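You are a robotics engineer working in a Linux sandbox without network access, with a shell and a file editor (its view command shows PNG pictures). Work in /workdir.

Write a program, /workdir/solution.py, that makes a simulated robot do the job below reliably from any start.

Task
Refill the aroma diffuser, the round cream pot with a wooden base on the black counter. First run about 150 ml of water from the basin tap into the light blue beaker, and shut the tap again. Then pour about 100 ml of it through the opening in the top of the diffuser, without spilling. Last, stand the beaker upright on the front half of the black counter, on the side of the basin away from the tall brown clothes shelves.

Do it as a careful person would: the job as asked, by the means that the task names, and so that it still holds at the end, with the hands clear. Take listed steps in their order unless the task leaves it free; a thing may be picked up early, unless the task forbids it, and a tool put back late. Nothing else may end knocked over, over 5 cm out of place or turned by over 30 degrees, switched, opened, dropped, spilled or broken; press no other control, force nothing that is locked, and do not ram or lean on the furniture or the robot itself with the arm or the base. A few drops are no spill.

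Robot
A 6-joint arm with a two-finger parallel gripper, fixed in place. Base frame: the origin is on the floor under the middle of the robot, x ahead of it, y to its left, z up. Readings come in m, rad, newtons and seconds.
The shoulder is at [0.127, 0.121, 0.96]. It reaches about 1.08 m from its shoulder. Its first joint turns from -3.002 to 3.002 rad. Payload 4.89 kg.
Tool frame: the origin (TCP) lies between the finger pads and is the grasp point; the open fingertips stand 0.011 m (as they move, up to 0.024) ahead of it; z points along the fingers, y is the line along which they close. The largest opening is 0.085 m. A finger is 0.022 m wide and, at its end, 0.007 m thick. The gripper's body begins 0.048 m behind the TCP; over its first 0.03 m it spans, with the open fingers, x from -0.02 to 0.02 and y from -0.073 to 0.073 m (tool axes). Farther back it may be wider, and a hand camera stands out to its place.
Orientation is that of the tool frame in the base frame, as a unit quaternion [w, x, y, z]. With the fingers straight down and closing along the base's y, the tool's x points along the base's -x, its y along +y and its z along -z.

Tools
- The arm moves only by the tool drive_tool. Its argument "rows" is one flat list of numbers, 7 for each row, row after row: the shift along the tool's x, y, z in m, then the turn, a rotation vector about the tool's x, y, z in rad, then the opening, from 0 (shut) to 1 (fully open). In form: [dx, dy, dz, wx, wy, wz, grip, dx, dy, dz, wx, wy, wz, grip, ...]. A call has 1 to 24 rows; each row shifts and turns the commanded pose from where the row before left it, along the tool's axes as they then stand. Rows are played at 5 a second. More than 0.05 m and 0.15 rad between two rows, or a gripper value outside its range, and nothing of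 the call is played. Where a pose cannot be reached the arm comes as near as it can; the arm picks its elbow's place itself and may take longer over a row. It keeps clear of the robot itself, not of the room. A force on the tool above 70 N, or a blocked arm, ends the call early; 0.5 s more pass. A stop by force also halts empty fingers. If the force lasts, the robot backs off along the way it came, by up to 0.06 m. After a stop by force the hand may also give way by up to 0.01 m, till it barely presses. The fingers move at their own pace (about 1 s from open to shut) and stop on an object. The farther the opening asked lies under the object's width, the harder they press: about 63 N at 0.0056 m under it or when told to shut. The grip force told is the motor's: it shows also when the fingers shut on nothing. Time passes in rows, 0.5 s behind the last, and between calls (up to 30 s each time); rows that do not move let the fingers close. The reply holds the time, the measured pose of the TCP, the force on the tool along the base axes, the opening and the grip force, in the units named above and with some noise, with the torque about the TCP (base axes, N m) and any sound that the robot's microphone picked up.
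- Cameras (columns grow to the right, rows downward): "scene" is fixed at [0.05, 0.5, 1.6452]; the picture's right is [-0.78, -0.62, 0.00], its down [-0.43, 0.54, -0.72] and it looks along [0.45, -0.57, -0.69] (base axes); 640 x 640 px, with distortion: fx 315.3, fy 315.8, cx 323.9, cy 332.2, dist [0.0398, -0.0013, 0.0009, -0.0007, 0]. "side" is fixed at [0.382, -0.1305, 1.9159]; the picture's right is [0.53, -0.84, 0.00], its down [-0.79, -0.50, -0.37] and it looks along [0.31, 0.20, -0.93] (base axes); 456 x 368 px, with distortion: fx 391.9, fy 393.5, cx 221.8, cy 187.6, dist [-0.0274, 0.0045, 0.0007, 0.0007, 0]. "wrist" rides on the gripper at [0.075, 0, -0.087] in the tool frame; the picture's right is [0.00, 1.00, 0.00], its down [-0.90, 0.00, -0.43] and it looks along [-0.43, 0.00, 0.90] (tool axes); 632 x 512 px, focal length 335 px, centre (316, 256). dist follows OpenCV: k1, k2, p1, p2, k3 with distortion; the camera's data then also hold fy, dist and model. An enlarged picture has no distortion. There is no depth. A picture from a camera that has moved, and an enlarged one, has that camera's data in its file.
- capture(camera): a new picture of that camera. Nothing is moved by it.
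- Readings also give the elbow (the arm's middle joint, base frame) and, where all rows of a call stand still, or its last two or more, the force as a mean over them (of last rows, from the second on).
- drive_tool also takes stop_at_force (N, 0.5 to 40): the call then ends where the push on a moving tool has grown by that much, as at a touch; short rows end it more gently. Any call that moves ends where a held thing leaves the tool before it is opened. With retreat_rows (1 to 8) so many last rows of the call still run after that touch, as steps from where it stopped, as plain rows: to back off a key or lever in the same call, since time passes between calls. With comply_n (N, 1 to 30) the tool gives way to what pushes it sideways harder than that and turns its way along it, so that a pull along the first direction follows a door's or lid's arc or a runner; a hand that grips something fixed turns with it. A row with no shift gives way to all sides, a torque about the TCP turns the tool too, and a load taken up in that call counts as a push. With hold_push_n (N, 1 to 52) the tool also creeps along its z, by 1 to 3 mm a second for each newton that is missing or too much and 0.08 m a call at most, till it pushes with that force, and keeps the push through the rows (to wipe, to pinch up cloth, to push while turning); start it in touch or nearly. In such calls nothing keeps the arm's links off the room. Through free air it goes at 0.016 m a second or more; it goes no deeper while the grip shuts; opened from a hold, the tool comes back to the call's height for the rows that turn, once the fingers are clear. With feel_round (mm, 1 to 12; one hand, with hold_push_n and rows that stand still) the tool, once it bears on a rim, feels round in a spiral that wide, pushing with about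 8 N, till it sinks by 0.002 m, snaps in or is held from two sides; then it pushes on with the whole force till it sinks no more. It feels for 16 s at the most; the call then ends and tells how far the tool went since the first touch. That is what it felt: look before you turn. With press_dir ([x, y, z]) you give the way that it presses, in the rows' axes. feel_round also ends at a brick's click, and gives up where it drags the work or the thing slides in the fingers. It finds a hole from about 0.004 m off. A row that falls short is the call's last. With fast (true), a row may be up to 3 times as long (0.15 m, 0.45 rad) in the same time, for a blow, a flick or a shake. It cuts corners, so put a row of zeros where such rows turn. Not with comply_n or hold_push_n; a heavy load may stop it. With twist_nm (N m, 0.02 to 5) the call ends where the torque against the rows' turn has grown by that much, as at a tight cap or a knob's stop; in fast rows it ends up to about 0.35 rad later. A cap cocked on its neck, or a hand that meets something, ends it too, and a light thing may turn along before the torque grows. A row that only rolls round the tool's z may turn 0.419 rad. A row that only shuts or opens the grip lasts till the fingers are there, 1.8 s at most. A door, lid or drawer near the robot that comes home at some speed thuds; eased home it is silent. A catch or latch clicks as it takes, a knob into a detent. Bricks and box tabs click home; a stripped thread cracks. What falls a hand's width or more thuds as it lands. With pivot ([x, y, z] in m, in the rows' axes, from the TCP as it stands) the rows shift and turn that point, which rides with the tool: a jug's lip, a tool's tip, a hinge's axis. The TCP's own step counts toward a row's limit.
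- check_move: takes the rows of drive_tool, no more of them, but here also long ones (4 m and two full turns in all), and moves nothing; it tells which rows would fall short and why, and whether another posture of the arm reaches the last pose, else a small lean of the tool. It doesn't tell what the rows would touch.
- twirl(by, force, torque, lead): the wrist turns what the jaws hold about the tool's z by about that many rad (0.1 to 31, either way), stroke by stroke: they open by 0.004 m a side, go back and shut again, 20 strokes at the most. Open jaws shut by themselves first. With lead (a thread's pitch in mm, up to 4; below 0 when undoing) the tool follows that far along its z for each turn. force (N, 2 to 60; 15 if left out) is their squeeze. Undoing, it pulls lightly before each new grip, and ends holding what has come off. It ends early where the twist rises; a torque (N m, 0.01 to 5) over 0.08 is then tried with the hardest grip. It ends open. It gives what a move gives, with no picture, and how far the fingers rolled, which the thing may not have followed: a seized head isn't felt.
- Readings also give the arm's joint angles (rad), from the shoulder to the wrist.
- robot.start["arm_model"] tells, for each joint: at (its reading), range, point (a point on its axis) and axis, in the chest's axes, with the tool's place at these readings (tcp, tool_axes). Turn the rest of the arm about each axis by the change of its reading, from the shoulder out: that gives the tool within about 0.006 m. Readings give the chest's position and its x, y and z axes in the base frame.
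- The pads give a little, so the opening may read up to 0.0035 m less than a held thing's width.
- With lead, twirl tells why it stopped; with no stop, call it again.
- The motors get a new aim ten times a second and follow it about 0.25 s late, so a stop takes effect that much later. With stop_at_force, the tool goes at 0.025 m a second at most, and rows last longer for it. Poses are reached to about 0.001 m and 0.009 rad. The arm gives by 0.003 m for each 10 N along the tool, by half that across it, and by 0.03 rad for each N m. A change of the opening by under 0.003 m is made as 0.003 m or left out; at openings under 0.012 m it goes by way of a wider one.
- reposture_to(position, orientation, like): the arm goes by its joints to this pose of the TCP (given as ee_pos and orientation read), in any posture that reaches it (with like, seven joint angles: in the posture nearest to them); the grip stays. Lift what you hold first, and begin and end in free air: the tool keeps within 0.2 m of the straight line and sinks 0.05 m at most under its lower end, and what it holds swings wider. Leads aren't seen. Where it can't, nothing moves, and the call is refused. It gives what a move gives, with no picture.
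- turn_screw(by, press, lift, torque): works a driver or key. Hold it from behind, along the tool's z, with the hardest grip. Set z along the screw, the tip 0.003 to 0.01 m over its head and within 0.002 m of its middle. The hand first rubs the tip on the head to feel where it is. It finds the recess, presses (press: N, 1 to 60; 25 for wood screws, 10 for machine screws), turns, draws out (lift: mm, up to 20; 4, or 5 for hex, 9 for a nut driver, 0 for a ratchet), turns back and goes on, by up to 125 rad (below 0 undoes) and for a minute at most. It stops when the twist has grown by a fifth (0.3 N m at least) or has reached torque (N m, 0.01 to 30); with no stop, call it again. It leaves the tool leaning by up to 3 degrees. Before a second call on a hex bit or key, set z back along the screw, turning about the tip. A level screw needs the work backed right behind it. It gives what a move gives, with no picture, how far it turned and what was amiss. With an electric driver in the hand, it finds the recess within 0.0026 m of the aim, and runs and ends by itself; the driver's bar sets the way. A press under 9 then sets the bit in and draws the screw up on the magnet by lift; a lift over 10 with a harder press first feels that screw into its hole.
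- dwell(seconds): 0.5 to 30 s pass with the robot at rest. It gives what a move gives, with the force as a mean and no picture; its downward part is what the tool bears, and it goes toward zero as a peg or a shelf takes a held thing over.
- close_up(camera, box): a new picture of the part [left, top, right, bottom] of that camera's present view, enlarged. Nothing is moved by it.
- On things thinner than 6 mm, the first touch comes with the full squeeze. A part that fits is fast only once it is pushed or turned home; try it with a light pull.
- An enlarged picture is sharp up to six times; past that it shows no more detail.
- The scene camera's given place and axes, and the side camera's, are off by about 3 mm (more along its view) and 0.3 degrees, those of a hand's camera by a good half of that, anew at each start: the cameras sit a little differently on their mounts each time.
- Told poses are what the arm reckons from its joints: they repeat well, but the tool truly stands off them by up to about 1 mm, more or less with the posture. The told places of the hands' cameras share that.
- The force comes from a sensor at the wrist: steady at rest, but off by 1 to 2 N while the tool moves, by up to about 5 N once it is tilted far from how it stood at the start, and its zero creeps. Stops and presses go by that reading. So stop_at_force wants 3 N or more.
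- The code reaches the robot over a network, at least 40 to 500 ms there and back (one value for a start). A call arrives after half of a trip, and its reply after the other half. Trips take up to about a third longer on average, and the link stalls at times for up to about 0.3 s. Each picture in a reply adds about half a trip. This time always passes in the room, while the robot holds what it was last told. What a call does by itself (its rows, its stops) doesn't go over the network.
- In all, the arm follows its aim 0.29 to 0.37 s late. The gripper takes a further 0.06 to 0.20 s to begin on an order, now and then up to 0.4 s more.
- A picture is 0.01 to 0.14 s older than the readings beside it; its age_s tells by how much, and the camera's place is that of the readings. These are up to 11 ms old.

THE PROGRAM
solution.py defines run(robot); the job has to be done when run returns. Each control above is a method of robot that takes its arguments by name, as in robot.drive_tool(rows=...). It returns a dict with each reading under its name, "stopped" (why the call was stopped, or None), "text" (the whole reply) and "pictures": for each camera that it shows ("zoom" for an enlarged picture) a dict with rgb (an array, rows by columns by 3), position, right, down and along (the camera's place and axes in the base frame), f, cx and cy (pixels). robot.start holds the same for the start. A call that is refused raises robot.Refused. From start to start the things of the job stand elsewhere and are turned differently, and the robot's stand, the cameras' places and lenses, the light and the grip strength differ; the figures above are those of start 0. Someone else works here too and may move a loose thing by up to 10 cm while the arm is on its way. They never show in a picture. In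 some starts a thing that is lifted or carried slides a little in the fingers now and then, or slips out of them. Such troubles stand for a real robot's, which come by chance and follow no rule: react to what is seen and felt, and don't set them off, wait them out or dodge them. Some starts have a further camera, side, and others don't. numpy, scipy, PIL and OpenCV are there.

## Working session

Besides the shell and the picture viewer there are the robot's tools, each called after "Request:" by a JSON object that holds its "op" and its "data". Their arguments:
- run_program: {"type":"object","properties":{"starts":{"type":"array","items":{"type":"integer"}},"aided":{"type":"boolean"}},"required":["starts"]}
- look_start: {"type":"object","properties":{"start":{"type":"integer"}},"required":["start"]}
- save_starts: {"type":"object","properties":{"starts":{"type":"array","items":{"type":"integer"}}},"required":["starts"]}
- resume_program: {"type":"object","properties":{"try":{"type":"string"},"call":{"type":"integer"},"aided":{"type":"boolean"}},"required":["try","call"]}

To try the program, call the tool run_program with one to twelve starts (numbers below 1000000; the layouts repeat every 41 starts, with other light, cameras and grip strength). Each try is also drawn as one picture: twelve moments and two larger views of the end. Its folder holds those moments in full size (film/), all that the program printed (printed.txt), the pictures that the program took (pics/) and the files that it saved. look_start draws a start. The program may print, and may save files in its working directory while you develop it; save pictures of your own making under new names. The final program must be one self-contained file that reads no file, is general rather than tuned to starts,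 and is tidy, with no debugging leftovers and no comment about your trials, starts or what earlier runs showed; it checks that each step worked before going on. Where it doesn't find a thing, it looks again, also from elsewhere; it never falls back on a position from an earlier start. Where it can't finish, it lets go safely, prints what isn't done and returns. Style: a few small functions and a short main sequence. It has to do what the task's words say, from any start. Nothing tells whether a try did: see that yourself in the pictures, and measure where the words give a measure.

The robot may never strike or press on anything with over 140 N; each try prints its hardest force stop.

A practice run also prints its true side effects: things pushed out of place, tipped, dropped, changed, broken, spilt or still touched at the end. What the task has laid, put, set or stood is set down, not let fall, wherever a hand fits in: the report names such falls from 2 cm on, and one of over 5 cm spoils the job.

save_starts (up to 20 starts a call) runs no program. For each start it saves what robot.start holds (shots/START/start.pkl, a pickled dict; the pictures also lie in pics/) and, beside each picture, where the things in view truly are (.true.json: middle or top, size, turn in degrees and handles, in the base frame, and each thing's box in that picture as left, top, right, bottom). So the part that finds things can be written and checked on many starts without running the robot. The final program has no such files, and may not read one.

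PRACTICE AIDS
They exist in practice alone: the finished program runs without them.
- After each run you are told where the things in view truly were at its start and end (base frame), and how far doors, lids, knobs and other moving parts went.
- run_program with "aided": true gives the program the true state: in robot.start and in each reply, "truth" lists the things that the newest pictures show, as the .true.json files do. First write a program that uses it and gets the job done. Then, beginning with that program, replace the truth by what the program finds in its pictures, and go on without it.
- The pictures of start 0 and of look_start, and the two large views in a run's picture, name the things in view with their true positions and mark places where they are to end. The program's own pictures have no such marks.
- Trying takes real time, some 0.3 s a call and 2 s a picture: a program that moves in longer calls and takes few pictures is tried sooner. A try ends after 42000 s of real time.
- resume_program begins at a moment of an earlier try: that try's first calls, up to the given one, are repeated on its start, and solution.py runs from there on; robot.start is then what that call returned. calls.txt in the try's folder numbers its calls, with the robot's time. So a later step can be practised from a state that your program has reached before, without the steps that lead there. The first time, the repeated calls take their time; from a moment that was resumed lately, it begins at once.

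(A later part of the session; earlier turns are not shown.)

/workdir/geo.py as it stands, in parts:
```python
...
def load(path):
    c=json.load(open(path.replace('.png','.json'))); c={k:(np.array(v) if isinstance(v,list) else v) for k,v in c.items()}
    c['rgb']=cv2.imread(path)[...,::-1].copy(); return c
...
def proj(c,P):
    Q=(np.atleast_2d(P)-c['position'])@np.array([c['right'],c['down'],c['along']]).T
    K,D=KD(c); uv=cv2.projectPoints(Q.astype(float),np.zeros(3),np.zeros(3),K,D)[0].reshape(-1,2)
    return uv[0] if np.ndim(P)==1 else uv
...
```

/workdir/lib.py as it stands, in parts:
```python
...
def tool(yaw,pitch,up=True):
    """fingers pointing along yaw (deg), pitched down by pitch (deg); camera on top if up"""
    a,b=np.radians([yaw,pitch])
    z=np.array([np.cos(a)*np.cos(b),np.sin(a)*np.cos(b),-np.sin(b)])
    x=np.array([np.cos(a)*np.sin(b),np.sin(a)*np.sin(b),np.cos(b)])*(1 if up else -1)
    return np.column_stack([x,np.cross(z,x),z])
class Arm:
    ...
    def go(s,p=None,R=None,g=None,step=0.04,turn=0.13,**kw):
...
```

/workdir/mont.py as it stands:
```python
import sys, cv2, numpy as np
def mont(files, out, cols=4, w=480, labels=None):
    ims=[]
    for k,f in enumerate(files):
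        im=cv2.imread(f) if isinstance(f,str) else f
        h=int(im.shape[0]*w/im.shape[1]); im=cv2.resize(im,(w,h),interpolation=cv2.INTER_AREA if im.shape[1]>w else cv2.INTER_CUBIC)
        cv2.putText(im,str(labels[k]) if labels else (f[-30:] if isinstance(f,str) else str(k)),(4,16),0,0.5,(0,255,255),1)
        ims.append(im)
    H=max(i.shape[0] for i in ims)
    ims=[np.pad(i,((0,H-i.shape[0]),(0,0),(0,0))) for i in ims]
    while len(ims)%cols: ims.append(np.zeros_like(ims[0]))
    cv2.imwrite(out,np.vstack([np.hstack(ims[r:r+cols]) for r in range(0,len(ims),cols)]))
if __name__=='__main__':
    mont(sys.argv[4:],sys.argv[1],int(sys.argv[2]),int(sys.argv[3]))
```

```bash
cd /workdir; sed -e "s/'size': \[[^]]*\], //g; s/'name': //g; s/'moves.*'pivot': \[[^]]*\], //" runs/006_start2/printed.txt | cut -c1-260 | head -62; python3 mont.py view/a.png 5 400 $(ls runs/006_start2/pics/*.png | tail -n +4 | head -25)
```

```text
go [0.569 0.224 1.135] err [-0.0004 -0.0003 -0.0001] 0.002 F [-2.1, -0.5, -0.2] T [0.06, -0.28, 0.06] w 0.0851 0.1 q [0.22, -0.099, 0.0, 1.895, 2.309, 1.681, 0.192] t 3.3 []
WEIGH empty hand [-1.89, -0.5, 0.04] 8.3
go [0.534  0.224  1.0456] err [-0.0001 -0.0001 -0.    ] 0.0047 F [-1.7, -1.3, 0.4] T [0.18, -0.18, 0.13] w 0.0851 0.1 q [0.239, -0.098, 0.0, 2.138, 2.555, 1.689, 0.208] t 9.9 []
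go [0.569 0.224 0.985] err [-0.0002 -0.0005 -0.0008] 0.0022 F [-1.8, -0.5, 0.0] T [0.07, -0.24, 0.07] w 0.0851 0.1 q [0.218, 0.07, 0.0, 2.159, 2.744, 1.679, 0.19] t 12.0 []
go [0.569 0.224 0.985] err [-0.0005 -0.0003 -0.0008] 0.0036 F [-2.0, -0.4, 0.8] T [0.16, -0.25, 0.08] w 0.0695 56.5 q [0.218, 0.068, 0.0, 2.159, 2.744, 1.679, 0.192] t 14.2 []
go [0.569 0.224 1.135] err [ 0.0006 -0.0002 -0.0004] 0.0022 F [-1.4, 0.2, -0.7] T [0.01, -0.19, -0.02] w 0.0695 56.2 q [0.22, -0.098, 0.0, 1.895, 2.313, 1.681, 0.192] t 16.3 []
WEIGH empty beaker [-1.24, 0.21, -0.75] 21.3
{'water beaker', 'centre': [0.57, 0.224, 1.105], 'yaw': 56.0, 'tilt': 0, 'foot_top_z': [1.05, 1.161]}
go [ 0.685 -0.212  1.135] err [0.0001 0.0001 0.0009] 0.0022 F [-1.6, -0.8, -0.9] T [0.11, -0.22, 0.06] w 0.0695 56.1 q [-0.646, 0.129, 0.0, 1.642, 2.206, 1.264, -0.578] t 25.0 []
WEIGH empty beaker [-1.67, -0.75, -0.78] 30.0
go [ 0.685 -0.212  0.9  ] err [-0.0001  0.0006  0.0004] 0.0047 F [-1.5, -1.2, -0.2] T [0.15, -0.17, 0.11] w 0.0695 56.2 q [-0.646, 0.405, 0.0, 1.974, 2.813, 1.264, -0.578] t 32.2 []
WEIGH empty beaker [-1.39, -1.26, -0.28] 37.2
go [ 0.775 -0.212  0.895] err [-0.0007  0.0006  0.0004] 0.0022 F [-2.3, -0.4, -0.5] T [0.05, -0.31, 0.05] w 0.0695 56.7 q [-0.557, 0.571, 0.0, 1.716, 2.744, 1.302, -0.494] t 39.1 []
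WEIGH empty beaker [-2.51, -0.59, -0.64] 44.1
STOP stopped in row 4: the force on the tool changed by as much as was asked; the commanded pose now lies on the row's line, as far along as the tool got
go [ 0.775 -0.212  0.84 ] err [-0.0001  0.0003  0.0502] 0.0051 F [-2.6, -1.1, 0.4] T [0.14, -0.31, 0.14] w 0.0695 56.1 q [-0.557, 0.579, 0.0, 1.717, 2.758, 1.302, -0.494] t 46.0 []
clock: 46.0
ee_pos: [0.7749, -0.2117, 0.8902]
orientation: [0.261, 0.0, 0.965, -0.001]
ft_force: [-2.6, -1.1, 0.4]
torque: [0.14, -0.31, 0.14]
grip_width: 0.0695
gripper_force: 56.1
joint angles: [-0.557, 0.579, 0.0, 1.717, 2.758, 1.302, -0.494]
elbow: [0.2609, -0.117, 1.3161]
joints allow a turn about the tool's z of: [3.491, -2.443]
chest position: [-0.0, 0.0, 0.96]
chest axes: [[1.0, 0.0, 0.0001], [0.0, 1.0, 0.0], [-0.0001, 0.0, 1.0]]
stopped in row 4: the force on the tool changed by as much as was asked; the commanded pose now lies on the row's line, as far along as the tool got
{'water beaker', 'centre': [0.776, -0.212, 0.861], 'yaw': 56.0, 'tilt': 0, 'foot_top_z': [0.806, 0.916]}
go [ 0.7749 -0.2117  0.8902] err [ 0.0002 -0.0001  0.0002] 0.002 F [-1.9, -1.5, -0.4] T [0.19, -0.26, 0.13] w 0.0851 0.1 q [-0.557, 0.579, 0.0, 1.717, 2.758, 1.302, -0.494] t 48.0 []
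WEIGH empty hand [-1.96, -1.36, -0.52] 53.0
{'water beaker', 'centre': [0.702, -0.201, 0.809], 'yaw': 91.0, 'tilt': 87, 'foot_top_z': [0.759, 0.858]}
go [ 0.7249 -0.2117  0.9768] err [ 0.0004 -0.0003 -0.    ] 0.002 F [-1.2, -1.2, -0.5] T [0.17, -0.18, 0.1] w 0.0851 0.0 q [-0.604, 0.36, 0.0, 1.792, 2.601, 1.281, -0.538] t 55.3 []
{'water beaker', 'centre': [0.702, -0.201, 0.809], 'yaw': 91.0, 'tilt': 87, 'foot_top_z': [0.759, 0.858]}
go [ 0.761  -0.212   1.1136] err [ 0.001  -0.0004  0.0003] 0.002 F [-2.0, -0.6, -0.2] T [0.09, -0.28, 0.06] w 0.0429 0.1 q [-0.569, 0.312, 0.0, 1.478, 2.248, 1.297, -0.504] t 57.4 []
go [ 0.811 -0.212  1.027] err [ 0.0009 -0.0002 -0.0001] 0.0047 F [-1.6, -0.9, -0.3] T [0.12, -0.23, 0.09] w 0.0429 0.0 q [-0.527, 0.483, 0.0, 1.466, 2.414, 1.314, -0.466] t 59.8 []
go [ 0.811 -0.212  1.027] err [ 0.0008 -0.0002 -0.0002] 0.0044 F [-1.7, -0.6, -0.4] T [-0.07, -0.18, 0.09] w 0.0137 63.5 q [-0.529, 0.483, 0.0, 1.466, 2.416, 1.314, -0.466] t 62.1 []
{'basin tap lever', 'centre': [0.881, -0.212, 1.004], 'handles': [[0.819, -0.212, 1.024]], 'now': 0.0, 'shut_open': [0.0, 26.0]}
go [ 0.8124 -0.212   1.0304] err [ 0.0009 -0.0002  0.0005] 0.0029 F [-2.2, -0.5, -0.2] T [0.34, -0.24, 0.29] w 0.0137 63.9 q [-0.52, 0.492, 0.0, 1.421, 2.342, 1.335, -0.468] t 63.6 []
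chest axes: [[1.0, 0.0, 0.0], [0.0, 1.0, 0.0], [0.0, 0.0, 1.0]]
2 {'basin tap lever', 'centre': [0.881, -0.212, 1.005], 'handles': [[0.821, -0.212, 1.028]], 'now': 2.3, 'shut_open': [0.0, 26.0]} {'water beaker', 'centre': [0.702, -0.201, 0.809], 'yaw': 91.0, 'tilt': 87, 'foot_top_z': [0.759, 0.858]}
go [ 0.814  -0.212   1.0337] err [ 0.0007 -0.0002 -0.0001] 0.0036 F [-1.1, -2.0, 0.5] T [-0.13, -0.45, 0.23] w 0.0137 64.2 q [-0.515, 0.501, 0.0, 1.384, 2.288, 1.353, -0.469] t 65.6 []
chest axes: [[1.0, 0.0, 0.0], [0.0, 1.0, 0.0001], [0.0, -0.0001, 1.0]]
4 {'basin tap lever', 'centre': [0.882, -0.212, 1.006], 'handles': [[0.822, -0.212, 1.03]], 'now': 4.1, 'shut_open': [0.0, 26.0]} {'water beaker', 'centre': [0.702, -0.202, 0.809], 'yaw': 91.0, 'tilt': 87, 'foot_top_z': [0.758, 0.86]}
go [ 0.8156 -0.212   1.037 ] err [ 0.0007 -0.0001 -0.0005] 0.0036 F [-1.5, -1.3, -0.6] T [0.06, -0.47, 0.24] w 0.0137 63.6 q [-0.508, 0.511, 0.0, 1.342, 2.225, 1.37, -0.469] t 67.5 []
chest axes: [[1.0, 0.0, -0.0001], [0.0, 1.0, 0.0], [0.0001, 0.0, 1.0]]
6 {'basin tap lever', 'centre': [0.883, -0.212, 1.007], 'handles': [[0.823, -0.212, 1.033]], 'now': 6.0, 'shut_open': [0.0, 26.0]} {'water beaker', 'centre': [0.702, -0.202, 0.809], 'yaw': 91.0, 'tilt': 87, 'foot_top_z': [0.758, 0.86]}
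go [ 0.8174 -0.212   1.0403] err [ 0.0008  0.     -0.0001] 0.0033 F [-1.1, -0.7, -2.3] T [0.04, -0.37, -0.26] w 0.0137 63.6 q [-0.501, 0.525, 0.0, 1.293, 2.157, 1.389, -0.468] t 69.4 []
chest axes: [[1.0, 0.0, 0.0], [0.0, 1.0, 0.0], [0.0, 0.0, 1.0]]
8 {'basin tap lever', 'centre': [0.883, -0.212, 1.008], 'handles': [[0.825, -0.212, 1.036]], 'now': 8.1, 'shut_open': [0.0, 26.0]} {'water beaker', 'centre': [0.702, -0.202, 0.809], 'yaw': 91.0, 'tilt': 87, 'foot_top_z': [0.758, 0.86]}
go [ 0.811 -0.212  1.027] err [ 0.0008 -0.0002  0.0005] 0.0084 F [0.8, -0.9, 2.0] T [0.11, -0.18, -0.14] w 0.0137 63.7 q [-0.527, 0.485, 0.0, 1.457, 2.398, 1.319, -0.466] t 71.9 []
chest axes: [[1.0, 0.0, 0.0], [0.0, 1.0, 0.0], [0.0, 0.0, 1.0]]
0 {'basin tap lever', 'centre': [0.881, -0.212, 1.004], 'handles': [[0.819, -0.212, 1.025]], 'now': 0.4, 'shut_open': [0.0, 26.0]} {'water beaker', 'centre': [0.702, -0.201, 0.809], 'yaw': 91.0, 'tilt': 87, 'foot_top_z': [0.759, 0.858]}
go [ 0.8103 -0.212   1.0253] err [ 0.0012 -0.0001  0.0017] 0.0129 F [-0.7, -0.9, 6.2] T [0.12, 0.19, 0.1] w 0.0137 64.3 q [-0.529, 0.483, 0.0, 1.47, 2.421, 1.312, -0.466] t 73.8 []
chest axes: [[1.0, 0.0, 0.0001], [0.0, 1.0, 0.0], [-0.0001, 0.0, 1.0]]
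-1 {'basin tap lever', 'centre': [0.881, -0.212, 1.004], 'handles': [[0.819, -0.212, 1.024]], 'now': -0.0, 'shut_open': [0.0, 26.0]} {'water beaker', 'centre': [0.702, -0.201, 0.809], 'yaw': 91.0, 'tilt': 87, 'foot_top_z': [0.759, 0.858]}
go [ 0.8103 -0.212   1.0253] err [ 0.0012 -0.0001  0.0017] 0.007 F [-2.0, -0.3, 0.3] T [0.07, -0.23, 0.03] w 0.0429 0.1 q [-0.529, 0.482, 0.0, 1.473, 2.426, 1.311, -0.466] t 76.8 []
go [ 0.761  -0.212   1.1136] err [ 0.0012 -0.0006 -0.0006] 0.0073 F [-1.2, -0.7, -0.4] T [0.11, -0.16, 0.08] w 0.0429 0.0 q [-0.571, 0.312, 0.0, 1.484, 2.258, 1.292, -0.504] t 78.4 []
go [ 0.755 -0.212  1.1  ] err [0.0009 0.0005 0.0003] 0.0055 F [0.2, -0.1, -0.4] T [0.01, 0.03, 0.02] w 0.0851 0.1 q [-0.494, 0.499, 0.0, 1.07, 1.642, 1.529, -0.492] t 80.5 []
go [ 0.7249 -0.2117  0.9768] err [0.0009 0.0001 0.0006] 0.006 F [-1.9, -1.1, 0.3] T [0.17, -0.23, 0.12] w 0.0851 0.1 q [-0.6, 0.361, 0.0, 1.782, 2.583, 1.286, -0.536] t 82.8 []
go [ 0.7749 -0.2117  0.8902] err [-0.0002  0.0004  0.0005] 0.0072 F [-1.7, -0.6, 0.7] T [0.09, -0.2, 0.09] w 0.0851 0.0 q [-0.557, 0.579, 0.0, 1.712, 2.74, 1.302, -0.494] t 84.7 []
```

View /workdir/view/a.png

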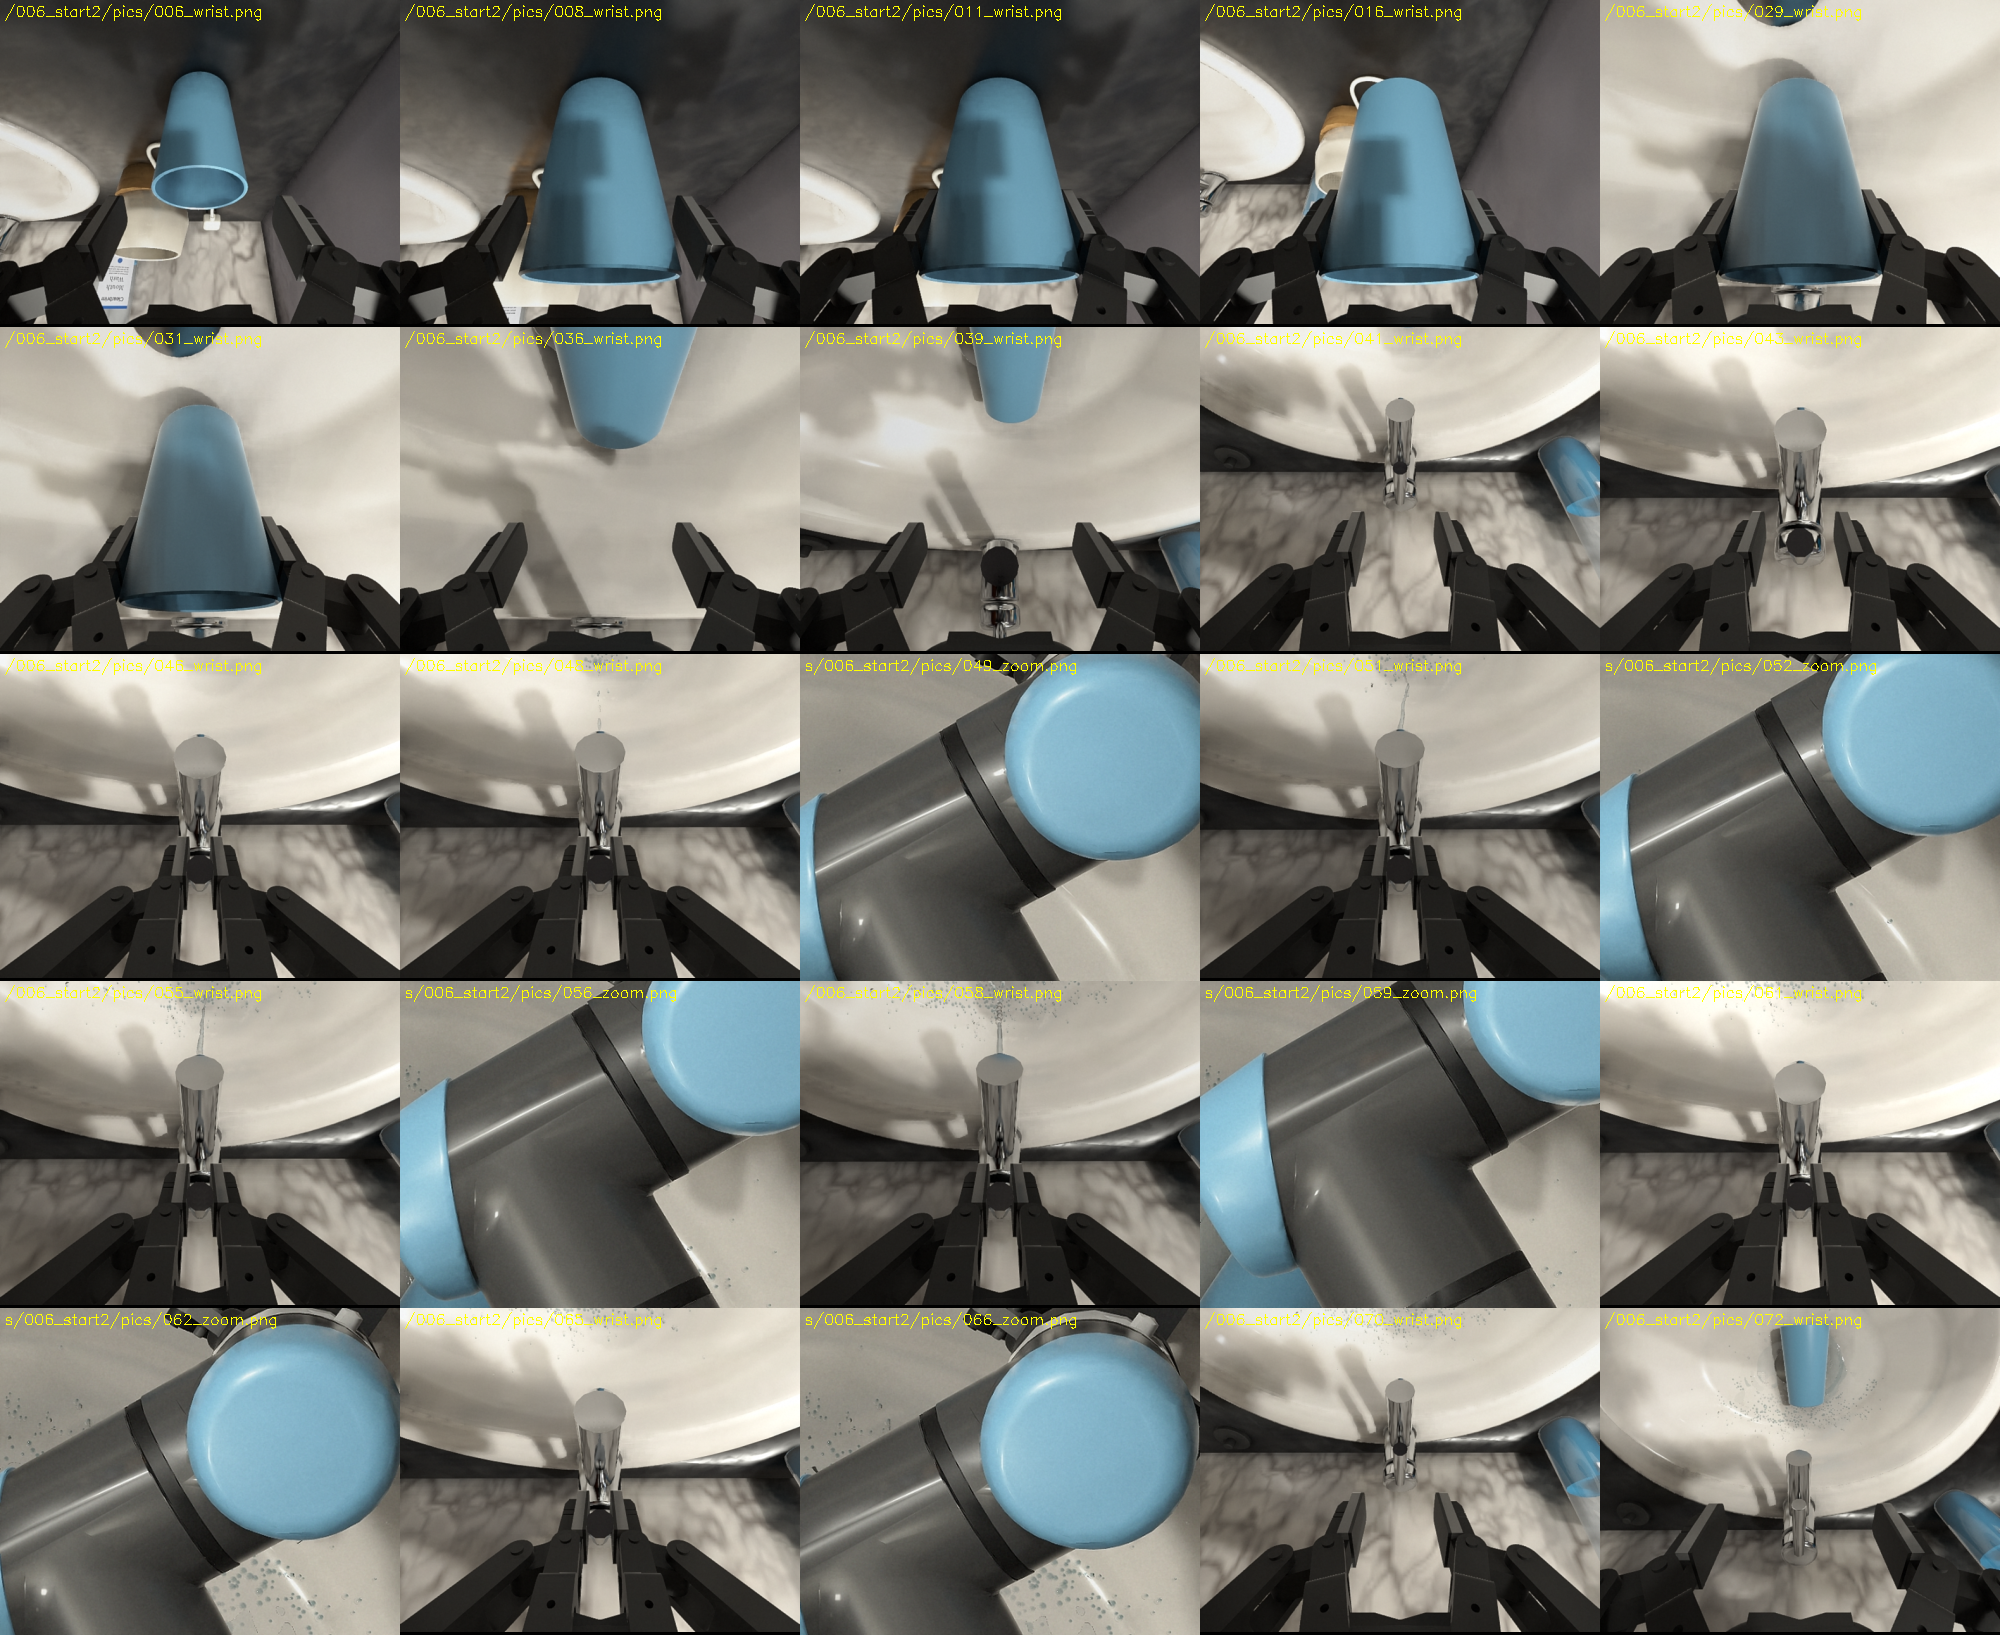

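```bash
cd /workdir; cat > ex4.py <<'E'
def T(r,name):
    for t in r.get('truth',[]):
        if t['name']==name: return t
def run(robot):
    a=Arm(robot); st=robot.start
    B=np.array(T(st,'water beaker')['centre']); off=np.array(T(st,'black basin top')['top'])-[0.66,0.21,0.9]
    R=tool(0,60,False)
    g=np.array([B[0],B[1],0.985])
    a.go(g+[0,0,0.15],R)
    a.go(g-0.07*R[:,2])
    a.go(g,step=0.02)
    a.go(g=0.7)
    a.go(g+[0,0,0.15])
    s=np.array([0.0,-0.212,0])+off
    a.go(s+[0.74,0,1.135])
    a.go(s+[0.74,0,0.91])
    for x,y in [(0.74,0),(0.76,0),(0.78,0),(0.79,0),(0.80,0),(0.81,0),(0.82,0),(0.83,0),(0.84,0),(0.81,-0.015),(0.81,0.015),(0.76,0.05)]:
        a.go(s+[x,y,0.91],step=0.02)
        a.go(s+[x,y,0.84],step=0.005,stop_at_force=7)
        r=robot.capture(camera='wrist'); b=T(r,'water beaker'); print('PROBE',x,y,a.last['ee_pos'],b['centre'],b['tilt'],b['foot_top_z'],a.last['ft_force'],a.last['torque'])
        a.go(s+[x,y,0.91],step=0.02)
E
cat lib.py ex4.py > solution.py
```

```text
(no output)
```

Request:
{"op": "run_program", "data": {"starts": [2], "aided": true}}

```text
start 2: the program ran to its end; ended at 87 s after 55 calls; force stops 1, the hardest at 70 N; side effects: beaker is still touched; picture: runs/007_start2/film.png
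truly, at the start (base frame, m): water beaker middle [0.569, 0.224, 0.955], turned 56.0 degrees; aroma diffuser middle [0.75, 0.147, 0.96], turned 76.0 degrees; black basin top top [0.61, 0.21, 0.9], turned -90.0 degrees; crumpled trousers middle [0.222, -0.538, 1.09], turned 180.0 degrees; crumpled t-shirt middle [0.195, -0.539, 1.465], turned 180.0 degrees
truly, at the end (base frame, m): water beaker middle [0.708, -0.162, 0.88], turned 55.0 degrees; aroma diffuser middle [0.75, 0.147, 0.96], turned 76.0 degrees; black basin top top [0.61, 0.21, 0.9], turned -90.0 degrees; basin tap lever middle [0.881, -0.212, 1.004], turned to -0.0 degrees (shut 0.0, open 26.0); bin flap middle [0.569, -0.225, 0.666], turned to 74.0 degrees (shut 0.0, open 80.0); mouthwash bottle middle [0.905, 0.055, 1.05], turned -115.0 degrees; aroma diffuser cord middle [0.713, 0.22, 0.915]; basin plug middle [0.92, -0.495, 0.912], turned -90.0 degrees; dry shampoo can middle [0.619, 0.146, 0.613], turned -83.0 degrees; hair mousse can middle [0.55, 0.141, 0.631], turned -95.0 degrees; aroma diffuser plug middle [0.878, 0.25, 0.921], turned -91.0 degrees
truly, parts that move: second pink conditioner bottle cap turns from 0 (shut) to 150 (open) degrees: -0 at the start, -0 to -0 on the way, -0 at the end; basin tap lever turns from 0 (shut) to 26 (open) degrees: -0 at the start, -0 to -0 on the way, -0 at the end; bin flap turns from 0 (shut) to 80 (open) degrees: 74 at the start, 74 to 74 on the way, 74 at the end
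0.548, 0.579, 0.0, 1.669, 2.712, 1.302, -0.483] t 68.0 []
go [ 0.76  -0.227  0.91 ] err [ 0.0007  0.0012 -0.0004] 0.0024 F [-1.9, -0.7, -1.2] T [0.11, -0.28, 0.08] w 0.0695 56.2 q [-0.588, 0.532, 0.0, 1.728, 2.704, 1.292, -0.525] t 69.4 []
STOP stopped in row 10: the force on the tool changed by as much as was asked; the commanded pose now lies on the row's line, as far along as the tool got
go [ 0.76  -0.227  0.84 ] err [0.0001 0.0004 0.0353] 0.002 F [-1.7, -0.1, 1.5] T [0.01, -0.12, 0.05] w 0.0695 56.2 q [-0.59, 0.586, 0.0, 1.751, 2.78, 1.292, -0.527] t 72.2 []
PROBE 0.81 -0.015 [0.7601, -0.2266, 0.8753] [0.759, -0.226, 0.846] 2 [0.79, 0.903] [-1.7, -0.1, 1.5] [0.01, -0.12, 0.05]
go [ 0.76  -0.227  0.91 ] err [ 0.0001  0.0006 -0.0001] 0.0032 F [-1.1, -0.4, -1.3] T [0.05, -0.2, 0.04] w 0.0695 56.3 q [-0.588, 0.531, 0.0, 1.728, 2.704, 1.292, -0.527] t 74.0 []
go [ 0.76  -0.197  0.91 ] err [0.0001 0.0002 0.0003] 0.0 F [-2.0, -1.4, -1.2] T [0.2, -0.3, 0.13] w 0.0695 55.9 q [-0.548, 0.513, 0.0, 1.761, 2.728, 1.309, -0.489] t 75.3 []
STOP stopped in row 10: the force on the tool changed by as much as was asked; the commanded pose now lies on the row's line, as far along as the tool got
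go [ 0.76  -0.197  0.84 ] err [-0.0001  0.0003  0.0362] 0.0024 F [-1.3, -0.4, 1.1] T [-0.04, -0.13, 0.02] w 0.0695 56.4 q [-0.548, 0.569, 0.0, 1.782, 2.805, 1.311, -0.489] t 78.1 []
PROBE 0.81 0.015 [0.7599, -0.1967, 0.8762] [0.759, -0.197, 0.847] 2 [0.791, 0.904] [-1.3, -0.4, 1.1] [-0.04, -0.13, 0.02]
go [ 0.76  -0.197  0.91 ] err [0.0005 0.0001 0.    ] 0.0 F [-1.9, -0.6, -1.4] T [0.08, -0.33, 0.05] w 0.0695 55.9 q [-0.548, 0.515, 0.0, 1.759, 2.728, 1.311, -0.487] t 79.8 []
go [ 0.71  -0.162  0.91 ] err [ 0.0001 -0.0002 -0.0002] 0.002 F [-1.0, -1.6, -0.5] T [0.22, -0.14, 0.13] w 0.0695 56.3 q [-0.541, 0.407, 0.0, 1.939, 2.801, 1.312, -0.482] t 81.6 []
STOP stopped in row 13: the force on the tool changed by as much as was asked; the commanded pose now lies on the row's line, as far along as the tool got
go [ 0.71  -0.162  0.84 ] err [ 0.0005 -0.0003  0.0209] 0.0048 F [-1.2, -0.5, 1.5] T [0.08, -0.32, 0.07] w 0.0695 55.7 q [-0.541, 0.501, 0.0, 1.969, 2.927, 1.311, -0.482] t 85.0 []
PROBE 0.76 0.05 [0.7105, -0.1623, 0.8609] [0.709, -0.162, 0.832] 2 [0.775, 0.888] [-1.2, -0.5, 1.5] [0.08, -0.32, 0.07]
go [ 0.71  -0.162  0.91 ] err [-0.0002  0.0003 -0.0008] 0.0044 F [-1.5, -0.3, -1.5] T [0.04, -0.26, 0.04] w 0.0695 56.0 q [-0.541, 0.407, 0.0, 1.941, 2.803, 1.312, -0.482] t 86.9 []
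```

```bash
cd /workdir; grep PROBE runs/007_start2/printed.txt
```

```text
PROBE 0.74 0 [0.6898, -0.2117, 0.8661] [0.69, -0.212, 0.837] 0 [0.782, 0.892] [-1.6, -0.6, 0.8] [0.06, -0.28, 0.06]
PROBE 0.76 0 [0.7106, -0.2125, 0.8662] [0.711, -0.213, 0.837] 0 [0.782, 0.892] [-1.1, -0.2, 0.1] [0.06, -0.15, 0.06]
PROBE 0.78 0 [0.7291, -0.2118, 0.8658] [0.729, -0.212, 0.837] 0 [0.781, 0.892] [-1.1, -0.4, 0.8] [0.01, -0.19, 0.06]
PROBE 0.79 0 [0.7402, -0.2124, 0.8608] [0.74, -0.212, 0.832] 0 [0.776, 0.887] [-1.7, -0.4, 0.9] [0.06, -0.28, 0.08]
PROBE 0.8 0 [0.7488, -0.2115, 0.8709] [0.749, -0.212, 0.842] 0 [0.786, 0.897] [-2.8, -1.0, 0.3] [0.12, -0.27, 0.12]
PROBE 0.81 0 [0.7607, -0.2118, 0.8764] [0.761, -0.212, 0.847] 0 [0.792, 0.903] [-1.5, -0.5, 0.7] [0.08, -0.1, 0.08]
PROBE 0.82 0 [0.7697, -0.2124, 0.8867] [0.77, -0.213, 0.858] 0 [0.803, 0.913] [-1.7, -0.9, -0.5] [0.12, -0.23, 0.09]
PROBE 0.83 0 [0.7805, -0.2123, 0.8931] [0.78, -0.212, 0.864] 0 [0.809, 0.919] [-1.7, -0.3, 0.7] [0.08, -0.22, 0.07]
PROBE 0.84 0 [0.7858, -0.2124, 0.8967] [0.785, -0.212, 0.868] 2 [0.811, 0.924] [-1.9, 0.4, 1.1] [-0.03, -0.17, 0.03]
PROBE 0.81 -0.015 [0.7601, -0.2266, 0.8753] [0.759, -0.226, 0.846] 2 [0.79, 0.903] [-1.7, -0.1, 1.5] [0.01, -0.12, 0.05]
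PROBE 0.81 0.015 [0.7599, -0.1967, 0.8762] [0.759, -0.197, 0.847] 2 [0.791, 0.904] [-1.3, -0.4, 1.1] [-0.04, -0.13, 0.02]
PROBE 0.76 0.05 [0.7105, -0.1623, 0.8609] [0.709, -0.162, 0.832] 2 [0.775, 0.888] [-1.2, -0.5, 1.5] [0.08, -0.32, 0.07]
```

```bash
cd /workdir; grep -B1 -A2 -i "70 N\|above" runs/007_start2/printed.txt | cut -c1-220; cat > wall.py <<'E'
from geo import *
import pickle,glob
def truth(i):
    th={}
    for f in glob.glob(f'shots/{i}/pics/*.true.json'):
        for t in json.load(open(f))['things']: th[t['name']]=t
    return th
def offset(i):
    th=truth(i)
    if i%41==12: return np.array([-0.05,0,0])
    if i%41==35: return np.array([-0.05,0,0])
    return np.array(th['black basin top']['top'])-[0.66,0.21,0.9]
if __name__=='__main__':
  ims=[]
  for i,cam in [(8,'wrist'),(11,'wrist'),(12,'side'),(8,'side'),(7,'scene'),(4,'scene')]:
    c=load(f'shots/{i}/pics/000_{cam}.png'); o=offset(i); k=1.6
    im=cv2.resize(c['rgb'][...,::-1],None,fx=k,fy=k,interpolation=cv2.INTER_CUBIC); im=(255*(im/255.)**0.7).astype(np.uint8)
    def line(a,b,col):
        P=np.linspace(a,b,40)+o; P=P[(P-c['position'])@c['along']>0.1]
        if len(P):
          for u in proj(c,P): cv2.circle(im,(int((u[0]+.5)*k),int((u[1]+.5)*k)),1,col,-1)
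    line([.485,-.7,.9],[.485,.39,.9],(0,255,0)); line([.485,.39,.9],[1.005,.39,.9],(0,255,0)); line([1.005,.39,.9],[1.005,-.7,.9],(0,255,0))
    line([.345,.39,0],[.345,.39,1.6],(0,0,255));line([.385,.39,0],[.385,.39,1.6],(255,0,0));line([.83,.39,1.387],[.83,-.7,1.387],(255,0,0));line([.83,.39,1.36],[.83,-.7,1.36],(0,0,255)); line([.41,-.44,0],[.41,-.44,1.8],(0,255,255))
    ims.append(im)
  from mont import mont
  mont(ims,'view/a.png',3,660)
E
python3 wall.py
```

```text
go [ 0.78  -0.212  0.91 ] err [-0.0002  0.0006 -0.0005] 0.0146 F [-2.3, -0.5, -0.8] T [0.06, -0.31, 0.04] w 0.0695 55.5 q [-0.552, 0.559, 0.0, 1.686, 2.697, 1.307, -0.492] t 63.3 []
STOP stopped in row 1: the force on the tool passed its limit at 70 N (the readings are from after the stop); the commanded pose is now the measured one
go [ 0.79  -0.212  0.91 ] err [-0.0045  0.0001  0.    ] 0.0121 F [-1.1, -1.6, -1.3] T [0.21, -0.13, 0.16] w 0.0695 56.0 q [-0.546, 0.569, 0.0, 1.669, 2.693, 1.309, -0.487] t 64.6 []
STOP stopped in row 6: the force on the tool changed by as much as was asked; the commanded pose now lies on the row's line, as far along as the tool got
```

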